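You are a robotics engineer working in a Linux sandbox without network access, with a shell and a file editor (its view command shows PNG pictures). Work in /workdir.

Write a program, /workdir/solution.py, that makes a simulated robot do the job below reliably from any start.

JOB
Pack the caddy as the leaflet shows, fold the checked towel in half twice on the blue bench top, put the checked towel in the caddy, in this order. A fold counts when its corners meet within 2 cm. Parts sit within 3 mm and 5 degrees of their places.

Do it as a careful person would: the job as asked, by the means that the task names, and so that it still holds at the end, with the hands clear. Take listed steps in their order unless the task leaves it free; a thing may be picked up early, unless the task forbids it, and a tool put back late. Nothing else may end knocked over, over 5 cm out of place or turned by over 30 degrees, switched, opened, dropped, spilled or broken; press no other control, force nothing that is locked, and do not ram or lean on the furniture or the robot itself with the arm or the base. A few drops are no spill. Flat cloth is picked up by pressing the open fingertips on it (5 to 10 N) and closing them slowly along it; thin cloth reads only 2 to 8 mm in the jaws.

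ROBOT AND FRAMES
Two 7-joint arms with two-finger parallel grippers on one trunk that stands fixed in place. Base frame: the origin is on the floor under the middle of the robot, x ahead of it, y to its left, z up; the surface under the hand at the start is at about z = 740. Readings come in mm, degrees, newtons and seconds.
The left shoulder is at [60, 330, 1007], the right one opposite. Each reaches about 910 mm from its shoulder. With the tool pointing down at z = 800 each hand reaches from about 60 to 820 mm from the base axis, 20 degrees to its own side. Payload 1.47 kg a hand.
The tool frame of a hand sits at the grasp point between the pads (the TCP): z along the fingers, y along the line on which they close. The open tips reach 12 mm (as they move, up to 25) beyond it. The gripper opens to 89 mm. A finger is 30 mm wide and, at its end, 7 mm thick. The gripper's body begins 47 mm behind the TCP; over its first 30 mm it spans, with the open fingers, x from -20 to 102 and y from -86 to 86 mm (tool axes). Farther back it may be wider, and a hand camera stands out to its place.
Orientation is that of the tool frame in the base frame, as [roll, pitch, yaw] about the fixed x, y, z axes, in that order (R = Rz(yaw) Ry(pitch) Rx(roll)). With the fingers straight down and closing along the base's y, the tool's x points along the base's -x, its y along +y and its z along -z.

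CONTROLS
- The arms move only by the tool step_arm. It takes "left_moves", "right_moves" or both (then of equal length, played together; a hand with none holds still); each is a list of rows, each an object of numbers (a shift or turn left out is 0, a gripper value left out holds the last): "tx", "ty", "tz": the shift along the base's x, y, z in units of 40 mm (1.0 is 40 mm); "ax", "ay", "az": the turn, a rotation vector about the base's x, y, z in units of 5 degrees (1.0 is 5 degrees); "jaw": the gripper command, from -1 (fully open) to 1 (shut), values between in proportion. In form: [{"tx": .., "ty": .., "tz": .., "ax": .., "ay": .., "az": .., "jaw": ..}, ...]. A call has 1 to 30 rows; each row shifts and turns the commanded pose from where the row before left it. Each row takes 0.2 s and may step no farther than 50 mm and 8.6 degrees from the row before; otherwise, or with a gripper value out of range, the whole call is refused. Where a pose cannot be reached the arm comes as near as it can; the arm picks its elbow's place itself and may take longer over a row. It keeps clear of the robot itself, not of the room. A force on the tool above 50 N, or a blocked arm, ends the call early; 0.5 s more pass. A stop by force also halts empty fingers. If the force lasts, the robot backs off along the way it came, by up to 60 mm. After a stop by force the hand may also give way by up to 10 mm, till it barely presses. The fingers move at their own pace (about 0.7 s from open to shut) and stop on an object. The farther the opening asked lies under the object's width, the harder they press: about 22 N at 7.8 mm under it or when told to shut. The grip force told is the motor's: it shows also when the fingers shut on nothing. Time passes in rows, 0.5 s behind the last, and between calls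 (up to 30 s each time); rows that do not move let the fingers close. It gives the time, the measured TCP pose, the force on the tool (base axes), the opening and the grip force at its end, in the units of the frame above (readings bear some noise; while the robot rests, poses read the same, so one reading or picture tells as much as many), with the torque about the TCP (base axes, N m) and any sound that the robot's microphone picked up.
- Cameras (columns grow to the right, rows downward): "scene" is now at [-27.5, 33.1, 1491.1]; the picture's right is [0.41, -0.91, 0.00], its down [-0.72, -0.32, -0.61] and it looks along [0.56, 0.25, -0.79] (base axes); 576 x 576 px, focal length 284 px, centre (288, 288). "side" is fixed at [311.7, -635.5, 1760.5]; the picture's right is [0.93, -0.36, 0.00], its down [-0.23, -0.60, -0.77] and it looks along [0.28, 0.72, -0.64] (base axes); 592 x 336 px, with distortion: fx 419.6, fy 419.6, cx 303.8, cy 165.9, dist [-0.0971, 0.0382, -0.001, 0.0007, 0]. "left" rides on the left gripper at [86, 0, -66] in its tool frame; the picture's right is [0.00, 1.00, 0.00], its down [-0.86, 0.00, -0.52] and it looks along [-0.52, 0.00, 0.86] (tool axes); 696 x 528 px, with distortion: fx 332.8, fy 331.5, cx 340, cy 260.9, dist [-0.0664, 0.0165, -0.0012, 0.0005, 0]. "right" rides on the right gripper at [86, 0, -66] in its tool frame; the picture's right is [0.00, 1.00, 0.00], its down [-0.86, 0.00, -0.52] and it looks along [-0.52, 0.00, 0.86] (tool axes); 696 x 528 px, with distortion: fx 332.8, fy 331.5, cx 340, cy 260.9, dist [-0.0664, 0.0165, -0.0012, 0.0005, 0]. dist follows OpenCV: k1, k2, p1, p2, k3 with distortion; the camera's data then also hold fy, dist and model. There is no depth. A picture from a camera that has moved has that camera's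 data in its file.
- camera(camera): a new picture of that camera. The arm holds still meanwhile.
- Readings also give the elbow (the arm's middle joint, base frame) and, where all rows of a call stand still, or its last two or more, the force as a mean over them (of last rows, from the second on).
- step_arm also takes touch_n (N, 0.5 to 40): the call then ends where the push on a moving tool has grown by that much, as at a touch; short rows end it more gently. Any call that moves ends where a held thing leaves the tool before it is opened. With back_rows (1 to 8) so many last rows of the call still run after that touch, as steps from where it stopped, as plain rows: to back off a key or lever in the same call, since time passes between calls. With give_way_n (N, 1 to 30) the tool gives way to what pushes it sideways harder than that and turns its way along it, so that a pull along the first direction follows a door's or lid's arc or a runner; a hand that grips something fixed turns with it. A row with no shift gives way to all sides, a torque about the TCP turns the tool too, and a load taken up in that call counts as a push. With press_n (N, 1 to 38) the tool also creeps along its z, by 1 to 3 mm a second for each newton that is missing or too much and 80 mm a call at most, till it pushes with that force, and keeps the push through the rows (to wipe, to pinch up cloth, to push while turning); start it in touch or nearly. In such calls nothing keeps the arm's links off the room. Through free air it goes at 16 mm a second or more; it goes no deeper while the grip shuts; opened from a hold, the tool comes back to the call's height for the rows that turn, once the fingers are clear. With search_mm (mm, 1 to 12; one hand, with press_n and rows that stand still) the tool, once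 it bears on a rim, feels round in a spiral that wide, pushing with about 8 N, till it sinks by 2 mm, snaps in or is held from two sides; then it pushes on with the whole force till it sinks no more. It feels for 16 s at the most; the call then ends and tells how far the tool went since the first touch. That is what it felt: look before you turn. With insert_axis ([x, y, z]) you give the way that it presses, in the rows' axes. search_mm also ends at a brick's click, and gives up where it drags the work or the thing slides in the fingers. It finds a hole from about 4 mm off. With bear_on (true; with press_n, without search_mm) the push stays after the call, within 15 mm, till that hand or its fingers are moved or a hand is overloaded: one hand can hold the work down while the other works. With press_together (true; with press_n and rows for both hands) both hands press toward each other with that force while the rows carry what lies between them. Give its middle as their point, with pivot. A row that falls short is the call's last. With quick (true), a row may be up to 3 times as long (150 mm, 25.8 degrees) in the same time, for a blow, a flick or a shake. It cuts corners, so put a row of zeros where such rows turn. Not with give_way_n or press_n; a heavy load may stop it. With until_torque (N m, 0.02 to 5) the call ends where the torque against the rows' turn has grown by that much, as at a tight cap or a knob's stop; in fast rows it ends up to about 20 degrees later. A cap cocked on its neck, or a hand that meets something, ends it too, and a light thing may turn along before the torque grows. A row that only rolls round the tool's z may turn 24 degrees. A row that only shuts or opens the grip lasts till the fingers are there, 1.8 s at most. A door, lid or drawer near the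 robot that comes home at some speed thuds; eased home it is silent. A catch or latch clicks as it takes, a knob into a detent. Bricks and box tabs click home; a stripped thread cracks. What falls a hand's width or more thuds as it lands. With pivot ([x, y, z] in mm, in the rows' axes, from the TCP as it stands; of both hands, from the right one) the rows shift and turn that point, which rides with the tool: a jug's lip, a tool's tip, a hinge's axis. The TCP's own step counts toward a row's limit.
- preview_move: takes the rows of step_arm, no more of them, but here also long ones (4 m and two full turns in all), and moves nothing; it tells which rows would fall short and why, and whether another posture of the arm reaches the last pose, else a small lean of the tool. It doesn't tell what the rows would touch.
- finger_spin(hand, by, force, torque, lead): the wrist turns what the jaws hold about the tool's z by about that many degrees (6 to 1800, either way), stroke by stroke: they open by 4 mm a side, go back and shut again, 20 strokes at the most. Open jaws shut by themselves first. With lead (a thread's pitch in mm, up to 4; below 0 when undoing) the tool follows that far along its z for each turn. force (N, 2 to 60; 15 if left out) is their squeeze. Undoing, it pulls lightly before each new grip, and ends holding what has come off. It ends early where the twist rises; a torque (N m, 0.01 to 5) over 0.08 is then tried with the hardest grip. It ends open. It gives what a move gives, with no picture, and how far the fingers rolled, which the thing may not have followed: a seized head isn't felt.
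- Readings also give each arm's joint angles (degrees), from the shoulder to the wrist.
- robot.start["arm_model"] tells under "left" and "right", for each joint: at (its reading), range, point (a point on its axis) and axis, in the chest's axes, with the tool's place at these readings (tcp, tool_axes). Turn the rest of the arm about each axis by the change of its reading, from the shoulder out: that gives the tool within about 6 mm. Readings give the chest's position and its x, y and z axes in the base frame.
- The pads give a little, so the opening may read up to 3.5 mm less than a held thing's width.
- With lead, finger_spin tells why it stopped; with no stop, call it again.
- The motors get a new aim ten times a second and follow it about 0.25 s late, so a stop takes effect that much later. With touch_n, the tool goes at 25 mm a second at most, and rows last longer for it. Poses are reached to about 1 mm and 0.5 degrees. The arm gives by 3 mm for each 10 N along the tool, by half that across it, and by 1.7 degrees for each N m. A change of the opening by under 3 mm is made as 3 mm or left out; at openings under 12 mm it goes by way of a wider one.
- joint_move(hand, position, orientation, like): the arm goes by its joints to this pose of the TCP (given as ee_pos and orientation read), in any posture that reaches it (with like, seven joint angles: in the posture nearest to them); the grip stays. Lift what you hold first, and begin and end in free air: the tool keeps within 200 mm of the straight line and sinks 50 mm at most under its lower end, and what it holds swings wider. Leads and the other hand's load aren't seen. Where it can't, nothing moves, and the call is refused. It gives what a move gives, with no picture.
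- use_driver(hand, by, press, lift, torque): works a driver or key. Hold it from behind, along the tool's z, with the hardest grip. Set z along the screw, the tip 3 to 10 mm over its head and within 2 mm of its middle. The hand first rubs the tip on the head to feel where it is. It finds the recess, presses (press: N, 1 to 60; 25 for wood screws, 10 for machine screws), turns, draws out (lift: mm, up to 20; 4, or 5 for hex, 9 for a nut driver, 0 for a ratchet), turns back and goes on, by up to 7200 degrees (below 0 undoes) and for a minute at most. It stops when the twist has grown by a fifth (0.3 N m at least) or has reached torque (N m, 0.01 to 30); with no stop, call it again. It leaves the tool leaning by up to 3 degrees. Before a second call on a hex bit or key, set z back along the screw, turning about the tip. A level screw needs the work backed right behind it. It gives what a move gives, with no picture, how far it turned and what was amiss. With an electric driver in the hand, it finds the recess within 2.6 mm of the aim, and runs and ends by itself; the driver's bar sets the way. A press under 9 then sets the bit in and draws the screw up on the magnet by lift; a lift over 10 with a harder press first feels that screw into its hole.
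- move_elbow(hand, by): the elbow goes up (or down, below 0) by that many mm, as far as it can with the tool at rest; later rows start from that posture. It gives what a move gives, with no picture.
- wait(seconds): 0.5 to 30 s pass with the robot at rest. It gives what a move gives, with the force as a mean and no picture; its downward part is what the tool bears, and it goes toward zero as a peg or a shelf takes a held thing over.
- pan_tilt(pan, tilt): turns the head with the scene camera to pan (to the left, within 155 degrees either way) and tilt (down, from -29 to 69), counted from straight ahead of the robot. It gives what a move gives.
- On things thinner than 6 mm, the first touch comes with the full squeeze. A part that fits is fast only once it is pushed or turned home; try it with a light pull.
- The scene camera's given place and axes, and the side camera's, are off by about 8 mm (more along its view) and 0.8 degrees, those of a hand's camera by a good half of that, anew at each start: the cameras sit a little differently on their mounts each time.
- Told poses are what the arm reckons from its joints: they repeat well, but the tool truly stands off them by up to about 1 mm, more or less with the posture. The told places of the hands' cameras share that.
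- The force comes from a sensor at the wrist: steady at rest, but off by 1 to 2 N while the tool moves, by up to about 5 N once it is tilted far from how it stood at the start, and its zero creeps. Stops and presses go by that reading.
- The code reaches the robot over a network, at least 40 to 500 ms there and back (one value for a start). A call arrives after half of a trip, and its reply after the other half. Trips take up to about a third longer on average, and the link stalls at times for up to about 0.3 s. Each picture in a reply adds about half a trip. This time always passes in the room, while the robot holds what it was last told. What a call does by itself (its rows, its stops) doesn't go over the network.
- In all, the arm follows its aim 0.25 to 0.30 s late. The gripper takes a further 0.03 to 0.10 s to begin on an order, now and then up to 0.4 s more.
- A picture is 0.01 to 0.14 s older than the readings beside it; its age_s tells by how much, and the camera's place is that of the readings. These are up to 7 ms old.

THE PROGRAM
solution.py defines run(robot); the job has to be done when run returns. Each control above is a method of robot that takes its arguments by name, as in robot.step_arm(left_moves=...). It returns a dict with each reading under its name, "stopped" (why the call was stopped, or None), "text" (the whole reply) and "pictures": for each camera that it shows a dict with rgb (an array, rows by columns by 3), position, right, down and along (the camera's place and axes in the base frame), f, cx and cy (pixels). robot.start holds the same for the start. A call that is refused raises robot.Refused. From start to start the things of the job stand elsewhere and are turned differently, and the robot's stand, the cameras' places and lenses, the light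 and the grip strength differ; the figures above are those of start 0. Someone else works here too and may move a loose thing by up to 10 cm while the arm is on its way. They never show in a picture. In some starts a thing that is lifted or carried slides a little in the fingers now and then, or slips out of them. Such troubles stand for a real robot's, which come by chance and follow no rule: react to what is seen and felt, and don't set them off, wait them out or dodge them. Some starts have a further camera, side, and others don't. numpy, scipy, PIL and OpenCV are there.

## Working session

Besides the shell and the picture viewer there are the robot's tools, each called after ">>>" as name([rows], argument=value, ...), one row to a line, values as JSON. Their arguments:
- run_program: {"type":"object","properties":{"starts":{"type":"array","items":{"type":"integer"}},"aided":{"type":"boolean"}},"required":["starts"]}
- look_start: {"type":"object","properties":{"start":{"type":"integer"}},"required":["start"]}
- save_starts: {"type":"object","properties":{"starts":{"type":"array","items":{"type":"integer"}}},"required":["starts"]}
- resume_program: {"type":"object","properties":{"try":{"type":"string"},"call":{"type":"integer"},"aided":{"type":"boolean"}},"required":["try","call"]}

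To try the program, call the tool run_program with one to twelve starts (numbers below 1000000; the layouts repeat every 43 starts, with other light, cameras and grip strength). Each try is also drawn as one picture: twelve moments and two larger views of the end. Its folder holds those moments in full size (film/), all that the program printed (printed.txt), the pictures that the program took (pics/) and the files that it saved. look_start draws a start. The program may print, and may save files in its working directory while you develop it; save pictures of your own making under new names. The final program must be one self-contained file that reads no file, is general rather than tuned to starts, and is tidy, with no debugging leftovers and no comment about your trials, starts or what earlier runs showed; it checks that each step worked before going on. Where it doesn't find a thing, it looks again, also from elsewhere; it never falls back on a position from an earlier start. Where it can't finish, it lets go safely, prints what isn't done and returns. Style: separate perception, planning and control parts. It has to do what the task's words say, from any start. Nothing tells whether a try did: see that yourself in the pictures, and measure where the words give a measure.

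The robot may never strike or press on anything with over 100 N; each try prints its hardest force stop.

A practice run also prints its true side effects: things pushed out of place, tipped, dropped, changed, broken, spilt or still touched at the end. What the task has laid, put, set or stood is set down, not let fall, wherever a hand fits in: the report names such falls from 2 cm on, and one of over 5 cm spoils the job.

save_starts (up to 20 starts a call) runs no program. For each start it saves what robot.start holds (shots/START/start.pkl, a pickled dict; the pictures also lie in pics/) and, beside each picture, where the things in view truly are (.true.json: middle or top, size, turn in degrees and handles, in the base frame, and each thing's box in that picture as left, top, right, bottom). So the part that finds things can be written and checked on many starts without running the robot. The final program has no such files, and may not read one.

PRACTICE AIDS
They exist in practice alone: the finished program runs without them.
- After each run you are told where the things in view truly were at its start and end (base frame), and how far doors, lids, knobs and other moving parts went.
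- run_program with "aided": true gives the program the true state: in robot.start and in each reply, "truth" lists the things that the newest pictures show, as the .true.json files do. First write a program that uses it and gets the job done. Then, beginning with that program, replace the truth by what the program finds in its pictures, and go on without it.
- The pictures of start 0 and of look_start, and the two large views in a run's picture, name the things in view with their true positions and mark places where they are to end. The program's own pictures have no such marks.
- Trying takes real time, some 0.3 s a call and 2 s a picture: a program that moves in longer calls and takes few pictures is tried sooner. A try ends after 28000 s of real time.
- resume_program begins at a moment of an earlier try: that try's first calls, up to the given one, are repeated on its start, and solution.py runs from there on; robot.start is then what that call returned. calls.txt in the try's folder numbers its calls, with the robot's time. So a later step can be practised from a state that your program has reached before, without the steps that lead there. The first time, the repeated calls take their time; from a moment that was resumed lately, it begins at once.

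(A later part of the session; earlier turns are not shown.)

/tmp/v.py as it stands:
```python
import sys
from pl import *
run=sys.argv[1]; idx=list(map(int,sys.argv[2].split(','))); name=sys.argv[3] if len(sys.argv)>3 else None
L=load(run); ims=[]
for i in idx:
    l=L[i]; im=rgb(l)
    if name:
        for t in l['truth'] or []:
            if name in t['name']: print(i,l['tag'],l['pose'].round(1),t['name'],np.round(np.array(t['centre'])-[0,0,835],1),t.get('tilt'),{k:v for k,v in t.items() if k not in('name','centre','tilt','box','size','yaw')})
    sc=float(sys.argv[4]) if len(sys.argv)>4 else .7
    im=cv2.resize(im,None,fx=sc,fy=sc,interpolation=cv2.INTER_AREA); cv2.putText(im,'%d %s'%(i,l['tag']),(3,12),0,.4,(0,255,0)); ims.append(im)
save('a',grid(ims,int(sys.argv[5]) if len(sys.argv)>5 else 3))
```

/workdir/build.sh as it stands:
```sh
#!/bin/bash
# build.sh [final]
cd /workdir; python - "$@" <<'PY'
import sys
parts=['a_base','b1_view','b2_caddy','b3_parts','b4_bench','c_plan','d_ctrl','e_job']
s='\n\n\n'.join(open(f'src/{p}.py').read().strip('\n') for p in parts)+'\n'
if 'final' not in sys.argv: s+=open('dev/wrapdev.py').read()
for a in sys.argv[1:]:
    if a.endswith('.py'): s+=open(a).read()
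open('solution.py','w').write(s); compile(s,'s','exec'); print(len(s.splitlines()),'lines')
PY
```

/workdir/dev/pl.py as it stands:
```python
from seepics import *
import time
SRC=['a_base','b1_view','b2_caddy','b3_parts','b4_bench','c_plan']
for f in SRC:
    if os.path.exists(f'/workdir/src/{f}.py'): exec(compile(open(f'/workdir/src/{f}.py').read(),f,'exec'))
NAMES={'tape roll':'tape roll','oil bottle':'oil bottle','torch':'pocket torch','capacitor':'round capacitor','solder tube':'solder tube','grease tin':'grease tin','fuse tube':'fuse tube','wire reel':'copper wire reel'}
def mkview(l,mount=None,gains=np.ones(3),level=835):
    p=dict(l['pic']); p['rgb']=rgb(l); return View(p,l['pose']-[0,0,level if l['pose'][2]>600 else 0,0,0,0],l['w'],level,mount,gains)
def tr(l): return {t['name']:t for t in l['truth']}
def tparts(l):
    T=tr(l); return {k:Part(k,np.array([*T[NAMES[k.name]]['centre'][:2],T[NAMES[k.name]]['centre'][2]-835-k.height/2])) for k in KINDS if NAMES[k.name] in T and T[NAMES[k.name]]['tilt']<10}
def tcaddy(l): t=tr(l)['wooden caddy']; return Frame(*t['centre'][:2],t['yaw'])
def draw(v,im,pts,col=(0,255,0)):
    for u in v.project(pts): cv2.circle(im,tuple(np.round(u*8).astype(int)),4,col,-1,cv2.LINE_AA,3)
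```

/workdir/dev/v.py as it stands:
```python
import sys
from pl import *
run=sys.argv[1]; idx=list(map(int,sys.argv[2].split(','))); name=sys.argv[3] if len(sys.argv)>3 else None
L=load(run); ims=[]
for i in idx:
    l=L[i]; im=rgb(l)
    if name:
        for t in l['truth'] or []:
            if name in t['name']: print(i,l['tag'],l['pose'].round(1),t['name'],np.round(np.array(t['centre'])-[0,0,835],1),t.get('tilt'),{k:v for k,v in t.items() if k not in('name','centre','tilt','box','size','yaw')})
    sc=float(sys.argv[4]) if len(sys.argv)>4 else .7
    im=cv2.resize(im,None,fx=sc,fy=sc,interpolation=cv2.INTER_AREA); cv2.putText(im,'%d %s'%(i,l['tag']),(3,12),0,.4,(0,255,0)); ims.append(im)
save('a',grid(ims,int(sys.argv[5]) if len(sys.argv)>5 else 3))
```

```bash
cd /workdir; ./build.sh; cat dev/spread.py; cat dev/t_f3.py; cat dev/lg.sh
```

```text
2010 lines
from pl import *
import sys
for f in sorted(sum((glob.glob(f'/workdir/runs/{a}') for a in sys.argv[1:]),[])):
    run=f.split('/')[-1]; L=load(run); s=''; c0=None
    for i,l in enumerate(L):
        if not l['truth']: continue
        T=tr(l)
        if l['tag'] in('fold_once','fold_again','slide','put_in_caddy','check_in_tray') and 'checked towel' in T:
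            t=T['checked towel']; c=np.array(t['own_corners'])
            d=np.linalg.norm(c[:,None]-c,axis=-1)
            if d.max()>400: continue
            s+=' %s:%s'%(l['tag'][:1]+l['tag'][5:6],('%d'%d.max() if d.max()<150 else '%d/%d'%(d[0,1],d[2,3])))
            if l['tag']=='check_in_tray': s+=' top %d '%(t['top_z']-843)+str(tcaddy(l).to_local(c).round().astype(int).tolist())
    print(run,s)
from pl import *
import sys,re
for f in sorted(sum((glob.glob(f'/workdir/runs/{a}') for a in sys.argv[1:]),[])):
  try:
    run=f.split('/')[-1]; L=load(run); txt=open(f+'/log.txt').read()
    T=[tr(l)['blue bench top'] for l in L if l['truth'] and 'blue bench top' in tr(l)][0]; top=T.get('top',T.get('centre')); edge=top[1]-540; 
    est=eval(re.findall(r'find_bench_corner (\[.*\])',txt)[-1])
    c1,c2=[np.array(tr([l for l in L if l['tag']==tag and l['truth'] and 'checked towel' in tr(l)][-1])['checked towel']['own_corners']) for tag in('fold_once','fold_again')]
    seg=txt[txt.index('> fold_again'):]; m=re.search(r'([\d.]+) +\. r 9 .* F (\[.*?\]) w ([\d.]+) ([\d.]+)',seg); m0=re.search(r'([\d.]+) +\. r 5 ',seg); m2=re.search(r'\. r 2[4-9] .* w ([\d.]+) ([\d.]+)',seg)
    print(run[2:].replace('_start',':').ljust(6),'err %.0f %.0f'%(est[0]-top[0]+405,est[1]-edge),'over',(edge-c1[:2,1]).astype(int),'z',(c1[:2,2]-835).astype(int),'dt %.0f'%(float(m[1])-float(m0[1])),'Fz',eval(m[2])[2],'w',m[3],m[4],m2[1],'->%d'%np.linalg.norm(c2[:,None]-c2,axis=-1).max(),str((c2[:2]-c2[3]).astype(int).tolist()).replace(' ',''))
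  except Exception as e: pass
#!/bin/bash
# lg.sh RUN 'start regex' N [occurrence]
awk -v pat="$2" -v N="$3" -v occ="${4:-1}" '$0~pat{c++} c>=occ{print; if(++n>=N) exit}' /workdir/runs/$1/log.txt | sed -E "s/ q \[.*\] E \[[^]]*\]//; s/^ +//; s/  +/ /g" | cut -c1-${W:-150}
```

>>> run_program(starts=[89,123,124,125,126,127,128,129,130,131,132,133], aided=true)

```text
start 89: the program ran to its end; ended at 442 s after 192 calls; force stops 0; side effects: none; picture: runs/061_start89/film.png
truly, at the start (base frame, mm): wooden caddy middle [382.0, 620.0, 861.0], turned 80.0 degrees; oil bottle middle [760.0, 83.0, 890.0], turned 40.0 degrees; tape roll middle [583.0, 393.0, 844.0], turned -35.0 degrees; round capacitor middle [520.0, -59.0, 869.0], turned -16.0 degrees; pocket torch middle [646.0, 174.0, 890.0], turned 136.0 degrees; grease tin middle [528.0, 115.0, 858.0], turned 0.0 degrees; solder tube middle [628.0, -67.0, 872.0], turned 79.0 degrees; copper wire reel middle [594.0, 291.0, 860.0], turned -46.0 degrees; fuse tube middle [592.0, 35.0, 862.0], turned 56.0 degrees; checked towel middle [361.0, 145.0, 836.0], its own corners [[221.0, -34.0, 836.0], [500.0, -32.0, 836.0], [494.0, 322.0, 836.0], [224.0, 323.0, 836.0]], 99% lying open; blue bench top top [585.0, 345.0, 835.0], turned -90.0 degrees; caddy top [439.0, 610.0, 843.0], turned 80.0 degrees
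truly, at the end (base frame, mm): wooden caddy middle [379.0, 616.0, 861.0], turned 80.0 degrees; oil bottle middle [239.0, 546.0, 898.0], turned 49.0 degrees; tape roll middle [251.0, 609.0, 874.0], turned 73.0 degrees; round capacitor middle [261.0, 671.0, 877.0], turned 64.0 degrees; pocket torch middle [272.0, 732.0, 898.0], turned -148.0 degrees; grease tin middle [298.0, 536.0, 866.0], turned 178.0 degrees; solder tube middle [310.0, 597.0, 880.0], turned -169.0 degrees; copper wire reel middle [320.0, 659.0, 868.0], turned -90.0 degrees; fuse tube middle [332.0, 720.0, 870.0], turned 109.0 degrees; checked towel middle [432.0, 599.0, 846.0], its own corners [[361.0, 524.0, 856.0], [362.0, 520.0, 847.0], [362.0, 517.0, 846.0], [364.0, 516.0, 844.0]], 26% lying open; blue bench top top [585.0, 345.0, 835.0], turned -90.0 degrees; caddy top [436.0, 606.0, 843.0], turned 80.0 degrees; open fan base middle [540.0, -540.0, 775.0], turned -90.0 degrees; run capacitor middle [480.0, -328.0, 749.0], turned -82.0 degrees
The job is done.

start 123: the program ran to its end; ended at 443 s after 196 calls; force stops 0; side effects: none; picture: runs/061_start123/film.png
truly, at the start (base frame, mm): wooden caddy middle [405.0, 585.0, 861.0], turned -174.0 degrees; oil bottle middle [542.0, -96.0, 890.0], turned 41.0 degrees; tape roll middle [614.0, 93.0, 844.0], turned 148.0 degrees; round capacitor middle [524.0, 101.0, 869.0], turned -78.0 degrees; pocket torch middle [543.0, 329.0, 890.0], turned 131.0 degrees; grease tin middle [566.0, 227.0, 858.0], turned 127.0 degrees; solder tube middle [486.0, -43.0, 872.0], turned -10.0 degrees; copper wire reel middle [664.0, 257.0, 860.0], turned 114.0 degrees; fuse tube middle [681.0, -9.0, 862.0], turned 46.0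 degrees; checked towel middle [361.0, 195.0, 836.0], its own corners [[221.0, 16.0, 836.0], [500.0, 18.0, 836.0], [494.0, 372.0, 836.0], [224.0, 373.0, 836.0]], 99% lying open; blue bench top top [585.0, 395.0, 835.0], turned -90.0 degrees; caddy top [399.0, 642.0, 843.0], turned -174.0 degrees; open fan base middle [540.0, -490.0, 775.0], turned -90.0 degrees; run capacitor middle [480.0, -278.0, 749.0], turned -82.0 degrees; speed switch middle [560.0, -283.0, 750.0], turned -96.0 degrees
truly, at the end (base frame, mm): wooden caddy middle [403.0, 584.0, 861.0], turned -174.0 degrees; oil bottle middle [510.0, 468.0, 898.0], turned 99.0 degrees; tape roll middle [446.0, 462.0, 874.0], turned -170.0 degrees; round capacitor middle [385.0, 455.0, 877.0], turned -10.0 degrees; pocket torch middle [323.0, 449.0, 898.0], turned 166.0 degrees; grease tin middle [503.0, 530.0, 866.0], turned 33.0 degrees; solder tube middle [439.0, 522.0, 880.0], turned 118.0 degrees; copper wire reel middle [378.0, 516.0, 868.0], turned 171.0 degrees; fuse tube middle [316.0, 509.0, 870.0], turned 50.0 degrees; checked towel middle [391.0, 644.0, 846.0], its own corners [[297.0, 692.0, 849.0], [296.0, 694.0, 847.0], [294.0, 694.0, 846.0], [295.0, 693.0, 844.0]], 27% lying open; blue bench top top [585.0, 395.0, 835.0], turned -90.0 degrees; caddy top [397.0, 642.0, 843.0], turned -174.0 degrees; open fan base middle [540.0, -490.0, 775.0], turned -90.0 degrees
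The job is done.

start 124: the program ran to its end; ended at 496 s after 213 calls; force stops 0; side effects: none; picture: runs/061_start124/film.png
truly, at the start (base frame, mm): wooden caddy middle [381.0, 634.0, 861.0], turned -131.0 degrees; oil bottle middle [537.0, 115.0, 890.0], turned 2.0 degrees; tape roll middle [538.0, 305.0, 844.0], turned 160.0 degrees; round capacitor middle [418.0, 46.0, 871.0], turned 96.0 degrees; pocket torch middle [609.0, 152.0, 890.0], turned 102.0 degrees; grease tin middle [681.0, 434.0, 858.0], turned 155.0 degrees; solder tube middle [546.0, 176.0, 872.0], turned 57.0 degrees; copper wire reel middle [689.0, 212.0, 860.0], turned 167.0 degrees; fuse tube middle [587.0, 64.0, 862.0], turned 27.0 degrees; checked towel middle [329.0, 211.0, 836.0], its own corners [[193.0, 30.0, 836.0], [468.0, 39.0, 843.0], [458.0, 390.0, 836.0], [189.0, 388.0, 836.0]], 98% lying open; blue bench top top [585.0, 445.0, 835.0], turned -90.0 degrees; caddy top [337.0, 672.0, 843.0], turned -131.0 degrees; open fan base middle [540.0, -440.0, 775.0], turned -90.0 degrees; cross screw middle [485.0, -633.0, 760.0], turned 90.0 degrees; cross screw middle [525.0, -633.0, 760.0], turned 90.0 degrees; run capacitor middle [481.0, -228.0, 749.0], turned -82.0 degrees
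truly, at the end (base frame, mm): wooden caddy middle [380.0, 634.0, 861.0], turned -131.0 degrees; oil bottle middle [537.0, 623.0, 898.0], turned -107.0 degrees; tape roll middle [495.0, 575.0, 874.0], turned -168.0 degrees; round capacitor middle [454.0, 527.0, 877.0], turned 143.0 degrees; pocket torch middle [415.0, 480.0, 898.0], turned 143.0 degrees; grease tin middle [490.0, 663.0, 866.0], turned 34.0 degrees; solder tube middle [449.0, 613.0, 880.0], turned 133.0 degrees; copper wire reel middle [409.0, 566.0, 868.0], turned -88.0 degrees; fuse tube middle [368.0, 520.0, 870.0], turned 57.0 degrees; checked towel middle [330.0, 670.0, 846.0], its own corners [[230.0, 643.0, 849.0], [227.0, 643.0, 847.0], [224.0, 645.0, 845.0], [225.0, 643.0, 844.0]], 27% lying open; blue bench top top [585.0, 445.0, 835.0], turned -90.0 degrees; caddy top [336.0, 671.0, 843.0], turned -131.0 degrees; open fan base middle [540.0, -440.0, 775.0], turned -90.0 degrees
Packing the oil bottle: stopped in row 14 (left hand): the held thing left the tool; the commanded pose is now the measured one.
The job is done.

start 125: the program ran to its end; ended at 442 s after 199 calls; force stops 0; side effects: none; picture: runs/061_start125/film.png
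truly, at the start (base frame, mm): wooden caddy middle [355.0, 568.0, 861.0], turned -10.0 degrees; oil bottle middle [367.0, -110.0, 890.0], turned 168.0 degrees; tape roll middle [642.0, 209.0, 844.0], turned 98.0 degrees; round capacitor middle [656.0, 112.0, 869.0], turned 103.0 degrees; pocket torch middle [541.0, 316.0, 890.0], turned -77.0 degrees; grease tin middle [529.0, 199.0, 858.0], turned -9.0 degrees; solder tube middle [551.0, -120.0, 872.0], turned -174.0 degrees; copper wire reel middle [666.0, 327.0, 860.0], turned -143.0 degrees; fuse tube middle [646.0, -69.0, 862.0], turned 45.0 degrees; checked towel middle [338.0, 132.0, 836.0], its own corners [[206.0, -53.0, 836.0], [485.0, -39.0, 836.0], [462.0, 315.0, 836.0], [193.0, 304.0, 836.0]], 100% lying open; blue bench top top [585.0, 345.0, 835.0], turned -90.0 degrees; caddy top [345.0, 511.0, 843.0], turned -10.0 degrees
truly, at the end (base frame, mm): wooden caddy middle [354.0, 567.0, 861.0], turned -9.0 degrees; oil bottle middle [281.0, 707.0, 898.0], turned -107.0 degrees; tape roll middle [345.0, 696.0, 874.0], turned 172.0 degrees; round capacitor middle [406.0, 686.0, 877.0], turned -100.0 degrees; pocket torch middle [468.0, 675.0, 898.0], turned -35.0 degrees; grease tin middle [272.0, 646.0, 866.0], turned 41.0 degrees; solder tube middle [335.0, 636.0, 880.0], turned -64.0 degrees; copper wire reel middle [397.0, 626.0, 868.0], turned -80.0 degrees; fuse tube middle [457.0, 615.0, 870.0], turned 115.0 degrees; checked towel middle [337.0, 513.0, 846.0], its own corners [[262.0, 587.0, 849.0], [260.0, 588.0, 847.0], [260.0, 588.0, 846.0], [259.0, 588.0, 844.0]], 27% lying open; blue bench top top [585.0, 345.0, 835.0], turned -90.0 degrees; caddy top [345.0, 509.0, 843.0], turned -9.0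 degrees; open fan base middle [540.0, -540.0, 775.0], turned -90.0 degrees; run capacitor middle [480.0, -328.0, 749.0], turned -82.0 degrees
The job is done.

start 126: the program ran to its end; ended at 539 s after 224 calls; force stops 0; side effects: none; picture: runs/061_start126/film.png
truly, at the start (base frame, mm): wooden caddy middle [416.0, 641.0, 861.0], turned -15.0 degrees; oil bottle middle [414.0, -105.0, 890.0], turned -77.0 degrees; tape roll middle [729.0, 288.0, 844.0], turned -168.0 degrees; round capacitor middle [684.0, 89.0, 869.0], turned 12.0 degrees; pocket torch middle [693.0, 164.0, 890.0], turned 63.0 degrees; grease tin middle [522.0, 381.0, 858.0], turned 80.0 degrees; solder tube middle [611.0, -6.0, 872.0], turned 8.0 degrees; copper wire reel middle [536.0, -54.0, 860.0], turned -179.0 degrees; fuse tube middle [524.0, 44.0, 862.0], turned 78.0 degrees; checked towel middle [331.0, 139.0, 836.0], its own corners [[180.0, -31.0, 836.0], [459.0, -46.0, 836.0], [474.0, 307.0, 836.0], [205.0, 325.0, 836.0]], 99% lying open; blue bench top top [585.0, 345.0, 835.0], turned -90.0 degrees; caddy top [401.0, 585.0, 843.0], turned -15.0 degrees; caddy leaflet middle [740.0, 638.0, 968.0], turned -95.0 degrees; run capacitor middle [480.0, -328.0, 749.0], turned -82.0 degrees
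truly, at the end (base frame, mm): wooden caddy middle [415.0, 641.0, 861.0], turned -15.0 degrees; oil bottle middle [357.0, 787.0, 898.0], turned -9.0 degrees; tape roll middle [418.0, 771.0, 874.0], turned -114.0 degrees; round capacitor middle [478.0, 754.0, 877.0], turned 58.0 degrees; pocket torch middle [538.0, 738.0, 898.0], turned 119.0 degrees; grease tin middle [341.0, 728.0, 866.0], turned 129.0 degrees; solder tube middle [403.0, 711.0, 880.0], turned 103.0 degrees; copper wire reel middle [462.0, 696.0, 868.0], turned -148.0 degrees; fuse tube middle [522.0, 679.0, 870.0], turned 146.0 degrees; checked towel middle [405.0, 583.0, 846.0], its own corners [[472.0, 499.0, 848.0], [473.0, 497.0, 846.0], [476.0, 501.0, 845.0], [477.0, 506.0, 844.0]], 27% lying open; blue bench top top [585.0, 345.0, 835.0], turned -90.0 degrees; caddy top [400.0, 585.0, 843.0], turned -15.0 degrees; open fan base middle [540.0, -540.0, 775.0], turned -90.0 degrees; run capacitor middle [480.0, -328.0, 749.0], turned -82.0 degrees
Packing the solder tube: it did not go into its seat.
The job is done.

start 127: the program ran to its end; ended at 449 s after 196 calls; force stops 0; side effects: none; picture: runs/061_start127/film.png
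truly, at the start (base frame, mm): wooden caddy middle [336.0, 610.0, 861.0], turned -174.0 degrees; oil bottle middle [397.0, -10.0, 890.0], turned -170.0 degrees; tape roll middle [614.0, 209.0, 844.0], turned 52.0 degrees; round capacitor middle [565.0, -67.0, 869.0], turned -178.0 degrees; pocket torch middle [540.0, 417.0, 890.0], turned 156.0 degrees; grease tin middle [621.0, 455.0, 858.0], turned -47.0 degrees; solder tube middle [721.0, 208.0, 872.0], turned -5.0 degrees; copper wire reel middle [690.0, 288.0, 860.0], turned 2.0 degrees; fuse tube middle [542.0, 121.0, 862.0], turned 12.0 degrees; checked towel middle [361.0, 195.0, 836.0], its own corners [[221.0, 16.0, 836.0], [500.0, 18.0, 836.0], [494.0, 372.0, 836.0], [224.0, 373.0, 836.0]], 99% lying open; blue bench top top [585.0, 395.0, 835.0], turned -90.0 degrees; caddy top [330.0, 668.0, 843.0], turned -174.0 degrees
truly, at the end (base frame, mm): wooden caddy middle [337.0, 605.0, 861.0], turned -174.0 degrees; oil bottle middle [444.0, 491.0, 898.0], turned -101.0 degrees; tape roll middle [381.0, 484.0, 874.0], turned 121.0 degrees; round capacitor middle [319.0, 476.0, 877.0], turned -98.0 degrees; pocket torch middle [257.0, 470.0, 898.0], turned -179.0 degrees; grease tin middle [437.0, 551.0, 866.0], turned -168.0 degrees; solder tube middle [374.0, 544.0, 880.0], turned 91.0 degrees; copper wire reel middle [312.0, 537.0, 868.0], turned 55.0 degrees; fuse tube middle [251.0, 530.0, 870.0], turned 93.0 degrees; checked towel middle [328.0, 668.0, 846.0], its own corners [[237.0, 712.0, 849.0], [236.0, 715.0, 847.0], [227.0, 713.0, 846.0], [228.0, 713.0, 844.0]], 27% lying open; blue bench top top [585.0, 395.0, 835.0], turned -90.0 degrees; caddy top [330.0, 663.0, 843.0], turned -174.0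 degrees; open fan base middle [540.0, -490.0, 775.0], turned -90.0 degrees
The job is done.

start 128: the program ran to its end; ended at 468 s after 216 calls; force stops 0; side effects: none; picture: runs/061_start128/film.png
truly, at the start (base frame, mm): wooden caddy middle [391.0, 688.0, 861.0], turned -82.0 degrees; oil bottle middle [661.0, 236.0, 890.0], turned -2.0 degrees; tape roll middle [581.0, 274.0, 844.0], turned -102.0 degrees; round capacitor middle [625.0, 163.0, 869.0], turned -83.0 degrees; pocket torch middle [501.0, 481.0, 890.0], turned -29.0 degrees; grease tin middle [547.0, 377.0, 858.0], turned -89.0 degrees; solder tube middle [734.0, 41.0, 872.0], turned 166.0 degrees; copper wire reel middle [559.0, -3.0, 860.0], turned -112.0 degrees; fuse tube middle [700.0, 368.0, 862.0], turned -44.0 degrees; checked towel middle [326.0, 203.0, 836.0], its own corners [[184.0, 25.0, 836.0], [464.0, 25.0, 836.0], [459.0, 379.0, 836.0], [190.0, 382.0, 836.0]], 98% lying open; blue bench top top [585.0, 445.0, 835.0], turned -90.0 degrees; caddy top [333.0, 679.0, 843.0], turned -82.0 degrees
truly, at the end (base frame, mm): wooden caddy middle [391.0, 688.0, 861.0], turned -82.0 degrees; oil bottle middle [501.0, 799.0, 898.0], turned 79.0 degrees; tape roll middle [510.0, 735.0, 874.0], turned -167.0 degrees; round capacitor middle [520.0, 675.0, 877.0], turned 1.0 degrees; pocket torch middle [529.0, 613.0, 898.0], turned -17.0 degrees; grease tin middle [440.0, 790.0, 866.0], turned -114.0 degrees; solder tube middle [450.0, 726.0, 880.0], turned -134.0 degrees; copper wire reel middle [460.0, 666.0, 868.0], turned 61.0 degrees; fuse tube middle [469.0, 604.0, 870.0], turned 7.0 degrees; checked towel middle [332.0, 674.0, 846.0], its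 own corners [[286.0, 581.0, 849.0], [285.0, 578.0, 847.0], [285.0, 575.0, 846.0], [288.0, 576.0, 844.0]], 27% lying open; blue bench top top [585.0, 445.0, 835.0], turned -90.0 degrees; caddy top [333.0, 679.0, 843.0], turned -82.0 degrees; open fan base middle [540.0, -440.0, 775.0], turned -90.0 degrees
Packing the oil bottle: stopped in row 6 (left hand): the held thing left the tool; the commanded pose is now the measured one.
The job is done.

start 129: the program ran to its end; ended at 409 s after 191 calls; force stops 0; side effects: none; picture: runs/061_start129/film.png
truly, at the start (base frame, mm): wooden caddy middle [438.0, 597.0, 861.0], turned -180.0 degrees; oil bottle middle [617.0, 11.0, 890.0], turned -10.0 degrees; tape roll middle [710.0, 315.0, 844.0], turned -61.0 degrees; round capacitor middle [709.0, 209.0, 869.0], turned -133.0 degrees; pocket torch middle [694.0, 542.0, 890.0], turned -88.0 degrees; grease tin middle [648.0, 407.0, 858.0], turned 0.0 degrees; solder tube middle [659.0, -52.0, 872.0], turned 126.0 degrees; copper wire reel middle [522.0, 13.0, 860.0], turned -94.0 degrees; fuse tube middle [788.0, 86.0, 862.0], turned 18.0 degrees; checked towel middle [461.0, 245.0, 836.0], its own corners [[321.0, 67.0, 836.0], [600.0, 68.0, 836.0], [594.0, 422.0, 836.0], [324.0, 424.0, 836.0]], 99% lying open; blue bench top top [685.0, 445.0, 835.0], turned -90.0 degrees; caddy top [438.0, 655.0, 843.0], turned -180.0 degrees; open fan base middle [640.0, -440.0, 775.0], turned -90.0 degrees; cross screw middle [585.0, -633.0, 760.0], turned 90.0 degrees; run capacitor middle [581.0, -228.0, 749.0], turned -82.0 degrees; cross screw middle [625.0, -633.0, 760.0], turned 90.0 degrees
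truly, at the end (base frame, mm): wooden caddy middle [438.0, 597.0, 861.0], turned -180.0 degrees; oil bottle middle [533.0, 471.0, 898.0], turned 37.0 degrees; tape roll middle [468.0, 470.0, 874.0], turned -40.0 degrees; round capacitor middle [407.0, 471.0, 877.0], turned -90.0 degrees; pocket torch middle [345.0, 471.0, 898.0], turned -79.0 degrees; grease tin middle [532.0, 531.0, 866.0], turned -125.0 degrees; solder tube middle [467.0, 532.0, 880.0], turned 155.0 degrees; copper wire reel middle [406.0, 532.0, 868.0], turned -140.0 degrees; fuse tube middle [344.0, 532.0, 870.0], turned 2.0 degrees; checked towel middle [432.0, 657.0, 846.0], its own corners [[343.0, 716.0, 849.0], [342.0, 717.0, 847.0], [342.0, 714.0, 846.0], [342.0, 714.0, 844.0]], 27% lying open; blue bench top top [685.0, 445.0, 835.0], turned -90.0 degrees; caddy top [438.0, 655.0, 843.0], turned -180.0 degrees
The job is done.

start 130: the program ran to its end; ended at 583 s after 249 calls; force stops 0; side effects: none; picture: runs/061_start130/film.png
truly, at the start (base frame, mm): wooden caddy middle [390.0, 712.0, 861.0], turned -152.0 degrees; oil bottle middle [543.0, 118.0, 890.0], turned -77.0 degrees; tape roll middle [538.0, 275.0, 844.0], turned -172.0 degrees; round capacitor middle [585.0, -8.0, 869.0], turned -74.0 degrees; pocket torch middle [593.0, 380.0, 890.0], turned -74.0 degrees; grease tin middle [696.0, 145.0, 858.0], turned 106.0 degrees; solder tube middle [679.0, 36.0, 872.0], turned -18.0 degrees; copper wire reel middle [729.0, 475.0, 860.0], turned 170.0 degrees; fuse tube middle [601.0, 140.0, 862.0], turned 6.0 degrees; checked towel middle [349.0, 271.0, 836.0], its own corners [[222.0, 83.0, 836.0], [500.0, 105.0, 836.0], [468.0, 457.0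, 836.0], [199.0, 439.0, 836.0]], 99% lying open; blue bench top top [585.0, 445.0, 835.0], turned -90.0 degrees; caddy top [363.0, 763.0, 843.0], turned -152.0 degrees; open fan base middle [540.0, -440.0, 775.0], turned -90.0 degrees; run capacitor middle [480.0, -228.0, 749.0], turned -82.0 degrees
truly, at the end (base frame, mm): wooden caddy middle [385.0, 708.0, 861.0], turned -153.0 degrees; oil bottle middle [526.0, 639.0, 898.0], turned -22.0 degrees; tape roll middle [470.0, 610.0, 874.0], turned -132.0 degrees; round capacitor middle [414.0, 581.0, 877.0], turned -44.0 degrees; pocket torch middle [359.0, 553.0, 898.0], turned -40.0 degrees; grease tin middle [497.0, 693.0, 866.0], turned 5.0 degrees; solder tube middle [441.0, 664.0, 880.0], turned 39.0 degrees; copper wire reel middle [723.0, 473.0, 860.0], turned 160.0 degrees; fuse tube middle [330.0, 608.0, 870.0], turned 120.0 degrees; checked towel middle [352.0, 757.0, 846.0], its own corners [[246.0, 772.0, 848.0], [246.0, 773.0, 847.0], [246.0, 771.0, 845.0], [245.0, 770.0, 844.0]], 27% lying open; blue bench top top [585.0, 445.0, 835.0], turned -90.0 degrees; caddy top [358.0, 759.0, 843.0], turned -153.0 degrees; open fan base middle [540.0, -440.0, 775.0], turned -90.0 degrees
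Packing the oil bottle: stopped in row 3 (left hand): the held thing left the tool; the commanded pose is now the measured one.
Packing the grease tin: stopped in row 14 (left hand): the held thing left the tool; the commanded pose is now the measured one.
Packing the wire reel: it slipped out.
The job is done.

start 131: the program ran to its end; ended at 431 s after 192 calls; force stops 0; side effects: none; picture: runs/061_start131/film.png
truly, at the start (base frame, mm): wooden caddy middle [444.0, 643.0, 861.0], turned -17.0 degrees; oil bottle middle [493.0, -27.0, 890.0], turned 8.0 degrees; tape roll middle [714.0, 364.0, 844.0], turned 64.0 degrees; round capacitor middle [653.0, 227.0, 869.0], turned 60.0 degrees; pocket torch middle [590.0, 213.0, 890.0], turned 75.0 degrees; grease tin middle [616.0, 305.0, 858.0], turned -60.0 degrees; solder tube middle [727.0, -40.0, 872.0], turned -88.0 degrees; copper wire reel middle [593.0, 395.0, 860.0], turned 174.0 degrees; fuse tube middle [816.0, -104.0, 862.0], turned 29.0 degrees; checked towel middle [385.0, 205.0, 836.0], its own corners [[232.0, 37.0, 836.0], [511.0, 19.0, 836.0], [529.0, 373.0, 836.0], [261.0, 393.0, 836.0]], 100% lying open; blue bench top top [635.0, 395.0, 835.0], turned -90.0 degrees; caddy top [427.0, 588.0, 843.0], turned -17.0 degrees; caddy leaflet middle [747.0, 672.0, 968.0], turned -85.0 degrees
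truly, at the end (base frame, mm): wooden caddy middle [444.0, 644.0, 861.0], turned -17.0 degrees; oil bottle middle [393.0, 791.0, 898.0], turned 62.0 degrees; tape roll middle [452.0, 773.0, 874.0], turned 159.0 degrees; round capacitor middle [512.0, 754.0, 877.0], turned 93.0 degrees; pocket torch middle [571.0, 737.0, 898.0], turned 147.0 degrees; grease tin middle [374.0, 734.0, 866.0], turned -5.0 degrees; solder tube middle [434.0, 715.0, 880.0], turned -13.0 degrees; copper wire reel middle [493.0, 696.0, 868.0], turned 157.0 degrees; fuse tube middle [552.0, 677.0, 870.0], turned 94.0 degrees; checked towel middle [432.0, 585.0, 846.0], its own corners [[498.0, 500.0, 848.0], [498.0, 499.0, 846.0], [500.0, 502.0, 846.0], [501.0, 505.0, 844.0]], 27% lying open; blue bench top top [635.0, 395.0, 835.0], turned -90.0 degrees; caddy top [427.0, 588.0, 843.0], turned -17.0 degrees; open fan base middle [590.0, -490.0, 775.0], turned -90.0 degrees
The job is done.

start 132: the program ran to its end; ended at 417 s after 187 calls; force stops 0; side effects: none; picture: runs/061_start132/film.png
truly, at the start (base frame, mm): wooden caddy middle [382.0, 620.0, 861.0], turned 80.0 degrees; oil bottle middle [760.0, 83.0, 890.0], turned 40.0 degrees; tape roll middle [583.0, 393.0, 844.0], turned -35.0 degrees; round capacitor middle [520.0, -59.0, 869.0], turned -16.0 degrees; pocket torch middle [646.0, 174.0, 890.0], turned 136.0 degrees; grease tin middle [528.0, 115.0, 858.0], turned 0.0 degrees; solder tube middle [628.0, -67.0, 872.0], turned 79.0 degrees; copper wire reel middle [594.0, 291.0, 860.0], turned -46.0 degrees; fuse tube middle [592.0, 35.0, 862.0], turned 56.0 degrees; checked towel middle [361.0, 145.0, 836.0], its own corners [[221.0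, -34.0, 836.0], [500.0, -32.0, 836.0], [494.0, 322.0, 836.0], [224.0, 323.0, 836.0]], 99% lying open; blue bench top top [585.0, 345.0, 835.0], turned -90.0 degrees; caddy top [439.0, 610.0, 843.0], turned 80.0 degrees; caddy leaflet middle [757.0, 562.0, 968.0], turned -86.0 degrees
truly, at the end (base frame, mm): wooden caddy middle [382.0, 620.0, 861.0], turned 80.0 degrees; oil bottle middle [242.0, 548.0, 898.0], turned 49.0 degrees; tape roll middle [253.0, 612.0, 874.0], turned 74.0 degrees; round capacitor middle [264.0, 673.0, 877.0], turned 64.0 degrees; pocket torch middle [275.0, 734.0, 898.0], turned -147.0 degrees; grease tin middle [302.0, 539.0, 866.0], turned 176.0 degrees; solder tube middle [312.0, 601.0, 880.0], turned -169.0 degrees; copper wire reel middle [324.0, 662.0, 868.0], turned 50.0 degrees; fuse tube middle [335.0, 724.0, 870.0], turned 110.0 degrees; checked towel middle [436.0, 605.0, 846.0], its own corners [[363.0, 527.0, 848.0], [362.0, 528.0, 847.0], [364.0, 527.0, 845.0], [365.0, 525.0, 844.0]], 26% lying open; blue bench top top [585.0, 345.0, 835.0], turned -90.0 degrees; caddy top [439.0, 610.0, 843.0], turned 80.0 degrees; open fan base middle [540.0, -540.0, 775.0], turned -90.0 degrees; run capacitor middle [480.0, -328.0, 749.0], turned -82.0 degrees
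The job is done.

start 133: the program ran to its end; ended at 491 s after 194 calls; force stops 0; side effects: none; picture: runs/061_start133/film.png
truly, at the start (base frame, mm): wooden caddy middle [476.0, 703.0, 861.0], turned -179.0 degrees; oil bottle middle [714.0, 80.0, 890.0], turned -10.0 degrees; tape roll middle [780.0, 359.0, 844.0], turned 69.0 degrees; round capacitor middle [736.0, 211.0, 869.0], turned 43.0 degrees; pocket torch middle [591.0, 427.0, 890.0], turned -106.0 degrees; grease tin middle [688.0, 464.0, 858.0], turned 16.0 degrees; solder tube middle [649.0, 10.0, 872.0], turned 116.0 degrees; copper wire reel middle [641.0, 207.0, 860.0], turned -60.0 degrees; fuse tube middle [448.0, 93.0, 862.0], turned 25.0 degrees; checked towel middle [404.0, 313.0, 836.0], its own corners [[307.0, 108.0, 836.0], [579.0, 171.0, 836.0], [494.0, 515.0, 836.0], [231.0, 457.0, 836.0]], 100% lying open; blue bench top top [635.0, 495.0, 835.0], turned -90.0 degrees; caddy top [474.0, 761.0, 843.0], turned -179.0 degrees; run capacitor middle [530.0, -178.0, 749.0], turned -82.0 degrees
truly, at the end (base frame, mm): wooden caddy middle [476.0, 703.0, 861.0], turned -179.0 degrees; oil bottle middle [573.0, 579.0, 898.0], turned 37.0 degrees; tape roll middle [509.0, 578.0, 874.0], turned 95.0 degrees; round capacitor middle [448.0, 577.0, 877.0], turned -164.0 degrees; pocket torch middle [385.0, 574.0, 898.0], turned -79.0 degrees; grease tin middle [571.0, 639.0, 866.0], turned 165.0 degrees; solder tube middle [507.0, 638.0, 880.0], turned 150.0 degrees; copper wire reel middle [446.0, 638.0, 868.0], turned 1.0 degrees; fuse tube middle [384.0, 635.0, 870.0], turned 110.0 degrees; checked towel middle [480.0, 759.0, 846.0], its own corners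 [[568.0, 699.0, 848.0], [570.0, 698.0, 846.0], [571.0, 703.0, 846.0], [571.0, 704.0, 844.0]], 27% lying open; blue bench top top [635.0, 495.0, 835.0], turned -90.0 degrees; caddy top [474.0, 761.0, 843.0], turned -179.0 degrees; caddy leaflet middle [761.0, 739.0, 968.0], turned -100.0 degrees
The job is done.
```

```bash
cd /workdir/dev; W=190 ./lg.sh 061_start130 'transfer .*wire' 75; ./py spread.py '061*' | cut -c1-100; ./py t_f3.py '061*'
```

```text
357.5 > transfer ((wire@[728.6, 475.8, 0.0] [727.5, 468.2, 53.4, 82.3, 42.0, 0.0] [385.9, 635.8, 8.0] -56.83 0))
361.9 . l 14 [727.4, 468.4, 99.5, 82.2, 42.1, 0.2] F [0.0, -0.1, 0.0] w 62.4 0.1 
361.9 PIC 48 approach
361.9 > follow_parts ((.))
361.9 refine_part (0.99 wire@[729.1, 474.0, 0.0])
361.9 refine_part (0.99 wire@[729.1, 474.0, 0.0])
361.9 > take (wire@[729.1, 474.0, 0.0] [728.0, 466.5, 53.4, 82.3, 42.0, 0.0])
363.4 . l 1 [728.6, 466.0, 91.5, 82.1, 42.0, 0.2] F [-0.1, -0.4, -0.1] w 62.4 0.0 
365.8 . l 8 ('touch_n', 6) [727.7, 466.8, 52.7, 82.1, 42.0, 0.2] F [0.0, -0.4, -0.4] w 62.4 0.2 
368.4 . l 8 [727.5, 467.3, 52.9, 82.4, 41.6, -0.2] F [-0.1, -0.2, -0.1] w 44.0 22.3 
369.4 . l 1 [726.8, 467.2, 82.0, 82.4, 41.5, -0.1] F [-0.3, 0.0, -0.8] w 44.4 0.1 
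369.4 PRINT Packing the wire reel: it slipped out.
371.5 . l 3 [727.3, 467.1, 82.7, 82.4, 41.7, -0.3] F [-0.2, -0.3, -0.4] w 64.4 0.1 
373.5 . l 6 [727.1, 467.0, 169.4, 82.4, 41.7, -0.3] F [-0.4, -0.4, -0.5] w 64.4 0.1 
373.5 > search_for (wire reel [727.7, 474.0, 54.1])
375.5 . l 6 [689.0, 433.2, 228.0, 46.8, 21.0, 0.3] F [-0.1, 0.1, -0.8] w 88.8 0.0 
375.5 PIC 49 search_for
378.6 . l 9 [677.4, 494.8, 229.0, -22.8, 21.0, 0.0] F [0.0, -0.5, -0.3] w 88.8 0.0 
378.6 PIC 50 search_for
378.6 fit_caddy (F(377.3,703.9,207.2) 0.25 [] 0.81)
378.6 outline_caddy (-0.01 F(377.3,703.9,207.2))
378.6 > note_packed ((. .) (wire reel))
378.6 refine_part (0.00 wire@[385.9, 635.8, 8.0])
378.6 refine_part (0.00 wire@[385.9, 635.8, 30.0])
378.6 search_part (0.00 None)
378.6 search_part (0.00 None)
378.6 search_part (0.00 None)
381.9 . l 9 [399.2, 619.3, 343.8, 25.2, 36.3, -0.4] F [-0.2, -0.1, -0.5] w 88.8 0.1 
381.9 PIC 51 search_for
385.1 . l 9 [450.4, 299.8, 325.0, -0.0, 39.6, 0.3] F [-0.4, -0.2, -0.4] w 88.8 0.1 
385.1 PIC 52 search_for
388.0 . l 8 [429.8, 20.0, 325.5, -14.7, 36.2, -0.4] F [-0.3, -0.3, -0.2] w 88.8 0.1 
388.0 PIC 53 search_for
390.2 . l 5 [349.6, 170.2, 299.9, -10.5, 15.2, 0.1] F [-0.4, -0.2, -0.2] w 88.8 0.1 
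390.2 PIC 54 search_for
390.2 fit_caddy (F(384.2,707.2,207.2) -0.53 [] 0.70)
390.2 outline_caddy (0.48 F(384.6,708.3,207.2))
390.2 fit_caddy (F(384.2,707.2,207.2) -0.54 [] 0.71)
390.2 > note_packed ((. . . .) (wire reel))
390.2 refine_part (0.38 wire@[387.5, 634.4, 8.0])
390.2 refine_part (0.32 wire@[387.3, 634.6, 30.0])
390.2 search_part (1.01 wire@[722.0, 474.0, 0.0])
390.2 search_part (0.37 wire@[739.3, 452.0, 22.0] ax[-0.65, 0.76, 0.0])
390.2 search_part (1.01 wire@[722.1, 474.0, 50.0] ax[-0.0, -0.0, -1.0])
390.2 > study (wire@[722.0, 474.0, 0.0] (. . . .))
396.8 . l 13 [720.7, 422.9, 149.0, 87.6, 18.6, 0.0] F [0.0, -0.4, 0.0] w 88.8 0.1 
396.8 PIC 55 study
400.8 . l 12 [618.4, 450.9, 110.0, 12.5, 48.3, -0.5] F [0.0, -0.9, -0.2] w 88.8 0.1 
400.8 PIC 56 study
400.8 > note_packed ((. . .) (wire reel))
400.8 refine_part (0.59 wire@[388.0, 634.1, 8.0])
400.8 refine_part (0.40 wire@[387.5, 634.9, 30.0])
400.8 refine_part (0.59 wire@[388.0, 634.1, 8.0])
400.8 search_askew (0.64 wire@[369.7, 634.0, 7.0] ax[0.37, 0.01, 0.93])
400.8 study True
400.8 search_for True
407.3 . l 9 [399.8, 330.8, 329.2, -0.4, -0.1, 0.3] F [-0.3, -0.2, -0.4] w 88.8 0.0 
407.3 > unwind (left)
414.6 . l 10 [412.1, 568.7, 238.5, 73.7, 20.8, -0.6] F [-0.1, -0.2, -0.3] w 88.8 0.0 
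414.6 PIC 57 pack_all
417.7 . l 9 [371.3, 619.1, 237.1, 3.0, 21.2, 0.5] F [-0.4, -0.5, -0.3] w 88.8 0.0 
417.7 PIC 58 pack_all
417.7 fit_caddy (F(384.4,707.8,207.2) 0.25 [] 0.89)
417.7 > note_packed ((. .) (tape roll oil bottle torch capacitor solder tube grease tin fuse tube wire reel))
417.7 refine_part (1.18 tape@[470.1, 609.4, 30.0])
417.7 refine_part (1.04 tape@[469.1, 610.4, 52.0])
417.7 refine_part (0.64 oil @[527.5, 639.0, 8.0])
417.7 refine_part (0.52 oil @[521.2, 638.0, 30.0])
417.7 refine_part (0.94 torc@[358.6, 552.4, 8.0])
417.7 refine_part (0.64 torc@[362.9, 556.4, 30.0])
417.7 refine_part (1.15 capa@[414.1, 580.3, 8.0])
417.7 refine_part (0.78 capa@[414.9, 583.8, 30.0])
417.7 refine_part (0.91 sold@[441.4, 663.4, 8.0])
417.7 refine_part (0.72 sold@[440.7, 660.7, 30.0])
417.7 refine_part (1.03 grea@[497.1, 692.7, 8.0])
061_start123  fo:7/2 fa:5 pn:5 s:5 s:7 c_:5 top 14 [[94, -118], [95, -121], [97, -121], [96, -120]]
061_start124  fo:14/2 fa:7 pn:7 s:8 s:8 c_:7 top 14 [[92, -119], [94, -121], [94, -125], [95, -123]]
061_start125  fo:7/2 fa:5 pn:5 s:6 s:5 c_:5 top 14 [[-94, 5], [-96, 6], [-96, 6], [-97, 6]]
061_start126  fo:9/3 fa:6 pn:6 s:5 s:5 c_:10 top 13 [[92, -122], [93, -124], [95, -119], [95, -114]]
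061_start127  fo:8/2 fa:6 pn:6 s:7 s:11 c_:10 top 16 [[88, -117], [89, -120], [98, -119], [97, -119]
061_start128  fo:8/2 fa:5 pn:5 s:5 s:5 c_:7 top 15 [[91, -119], [94, -120], [97, -121], [97, -118]]
061_start129  fo:7/2 fa:5 pn:5 s:5 s:7 c_:5 top 14 [[95, -119], [96, -120], [96, -117], [96, -117]]
061_start130  fo:7/2 fa:5 pn:5 s:5 s:5 c_:4 top 14 [[95, -120], [94, -121], [95, -119], [97, -119]]
061_start131  fo:9/2 fa:5 pn:5 s:5 s:6 c_:7 top 14 [[94, -122], [94, -123], [95, -119], [95, -116]]
061_start132  fo:8/2 fa:5 pn:5 s:5 s:6 c_:5 top 14 [[-95, 3], [-94, 4], [-95, 2], [-97, 0]]
061_start133  fo:8/2 fa:5 pn:5 s:5 s:6 c_:7 top 14 [[-92, 6], [-94, 7], [-95, 2], [-95, 1]]
061_start89  fo:8/2 fa:5 pn:5 s:5 s:7 c_:14 top 15 [[-94, 2], [-97, 0], [-100, 0], [-101, -3]]
1:123  err -2 -4 over [23 22] z [-5  2] dt 4 Fz 1.4 w 2.7 28.2 2.7 ->5 [[-1,-1,5],[2,-1,3]]
1:124  err -3 -2 over [23 20] z [-5  9] dt 4 Fz 3.3 w 2.9 28.2 2.9 ->7 [[-5,3,4],[-1,1,3]]
1:125  err -4 -4 over [23 22] z [-5  2] dt 4 Fz 1.2 w 3.0 23.7 2.7 ->5 [[-2,3,4],[-1,3,2]]
1:126  err -4 -4 over [23 21] z [-5  3] dt 3 Fz 2.2 w 2.8 28.4 2.8 ->6 [[1,2,5],[5,2,3]]
1:127  err -3 -5 over [23 22] z [-5  2] dt 3 Fz 0.9 w 2.9 28.0 2.9 ->6 [[-2,-4,5],[2,-5,4]]
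1:128  err -3 -4 over [24 23] z [-5  2] dt 4 Fz 3.4 w 2.8 27.8 2.8 ->5 [[-2,0,5],[2,-1,3]]
1:129  err -3 -3 over [23 23] z [-5  2] dt 3 Fz 4.2 w 2.9 27.6 2.9 ->5 [[2,0,5],[4,1,3]]
1:130  err -4 -2 over [22 21] z [-5  2] dt 3 Fz 1.7 w 3.2 23.3 2.8 ->5 [[0,1,5],[2,2,3]]
1:131  err -4 -3 over [23 20] z [-5  3] dt 4 Fz 3.6 w 3.2 25.7 2.9 ->5 [[1,1,5],[4,1,3]]
1:132  err -4 -4 over [22 21] z [-5  3] dt 4 Fz 1.9 w 2.7 27.6 2.7 ->5 [[0,1,5],[2,0,3]]
1:133  err -4 -4 over [24 23] z [-5  2] dt 4 Fz 2.8 w 2.8 25.2 2.8 ->5 [[-1,1,5],[3,1,3]]
1:89   err -2 -5 over [28 27] z [-10  -2] dt 3 Fz 7.5 w 2.8 27.9 2.8 ->5 [[-2,-2,5],[1,-1,3]]
```

```bash
cd /workdir/dev; W=190 ./lg.sh 061_start130 '> note_packed .*tape roll oil' 20 | tail -5; ./py v.py 061_start130 54,56,57,58 a 0.8 2
```

```text
417.7 refine_part (0.55 wire@[389.5, 633.5, 8.0])
417.7 refine_part (0.41 wire@[387.0, 634.5, 30.0])
417.7 > fold_once ()
417.7 > measure_towel ([345.6000061035156, 271.0] 0 1.50)
421.6 . l 10 [259.4, 272.4, 309.0, -0.7, 20.9, -0.1] F [-0.2, -0.2, -0.6] w 88.8 0.0 
54 search_for [ 3.496e+02  1.702e+02  2.999e+02 -1.050e+01  1.520e+01  1.000e-01] wooden caddy [385. 708.  26.] 0 {'foot_top_z': [835.0, 887.0]}
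54 search_for [ 3.496e+02  1.702e+02  2.999e+02 -1.050e+01  1.520e+01  1.000e-01] tape roll [470. 610.  39.] 0 {'foot_top_z': [865.0, 884.0]}
54 search_for [ 3.496e+02  1.702e+02  2.999e+02 -1.050e+01  1.520e+01  1.000e-01] round capacitor [414. 581.  42.] 0 {'foot_top_z': [843.0, 912.0]}
54 search_for [ 3.496e+02  1.702e+02  2.999e+02 -1.050e+01  1.520e+01  1.000e-01] grease tin [497. 693.  31.] 0 {'foot_top_z': [843.0, 890.0]}Traceback (most recent call last):
  File "/workdir/dev/v.py", line 9, in <module>
    if name in t['name']: print(i,l['tag'],l['pose'].round(1),t['name'],np.round(np.array(t['centre'])-[0,0,835],1),t.get('tilt'),{k:v for k,v in t.items() if k not in('name','centre','tilt','box','size','yaw')})
                                                                                          ~^^^^^^^^^^
KeyError: 'centre'
```

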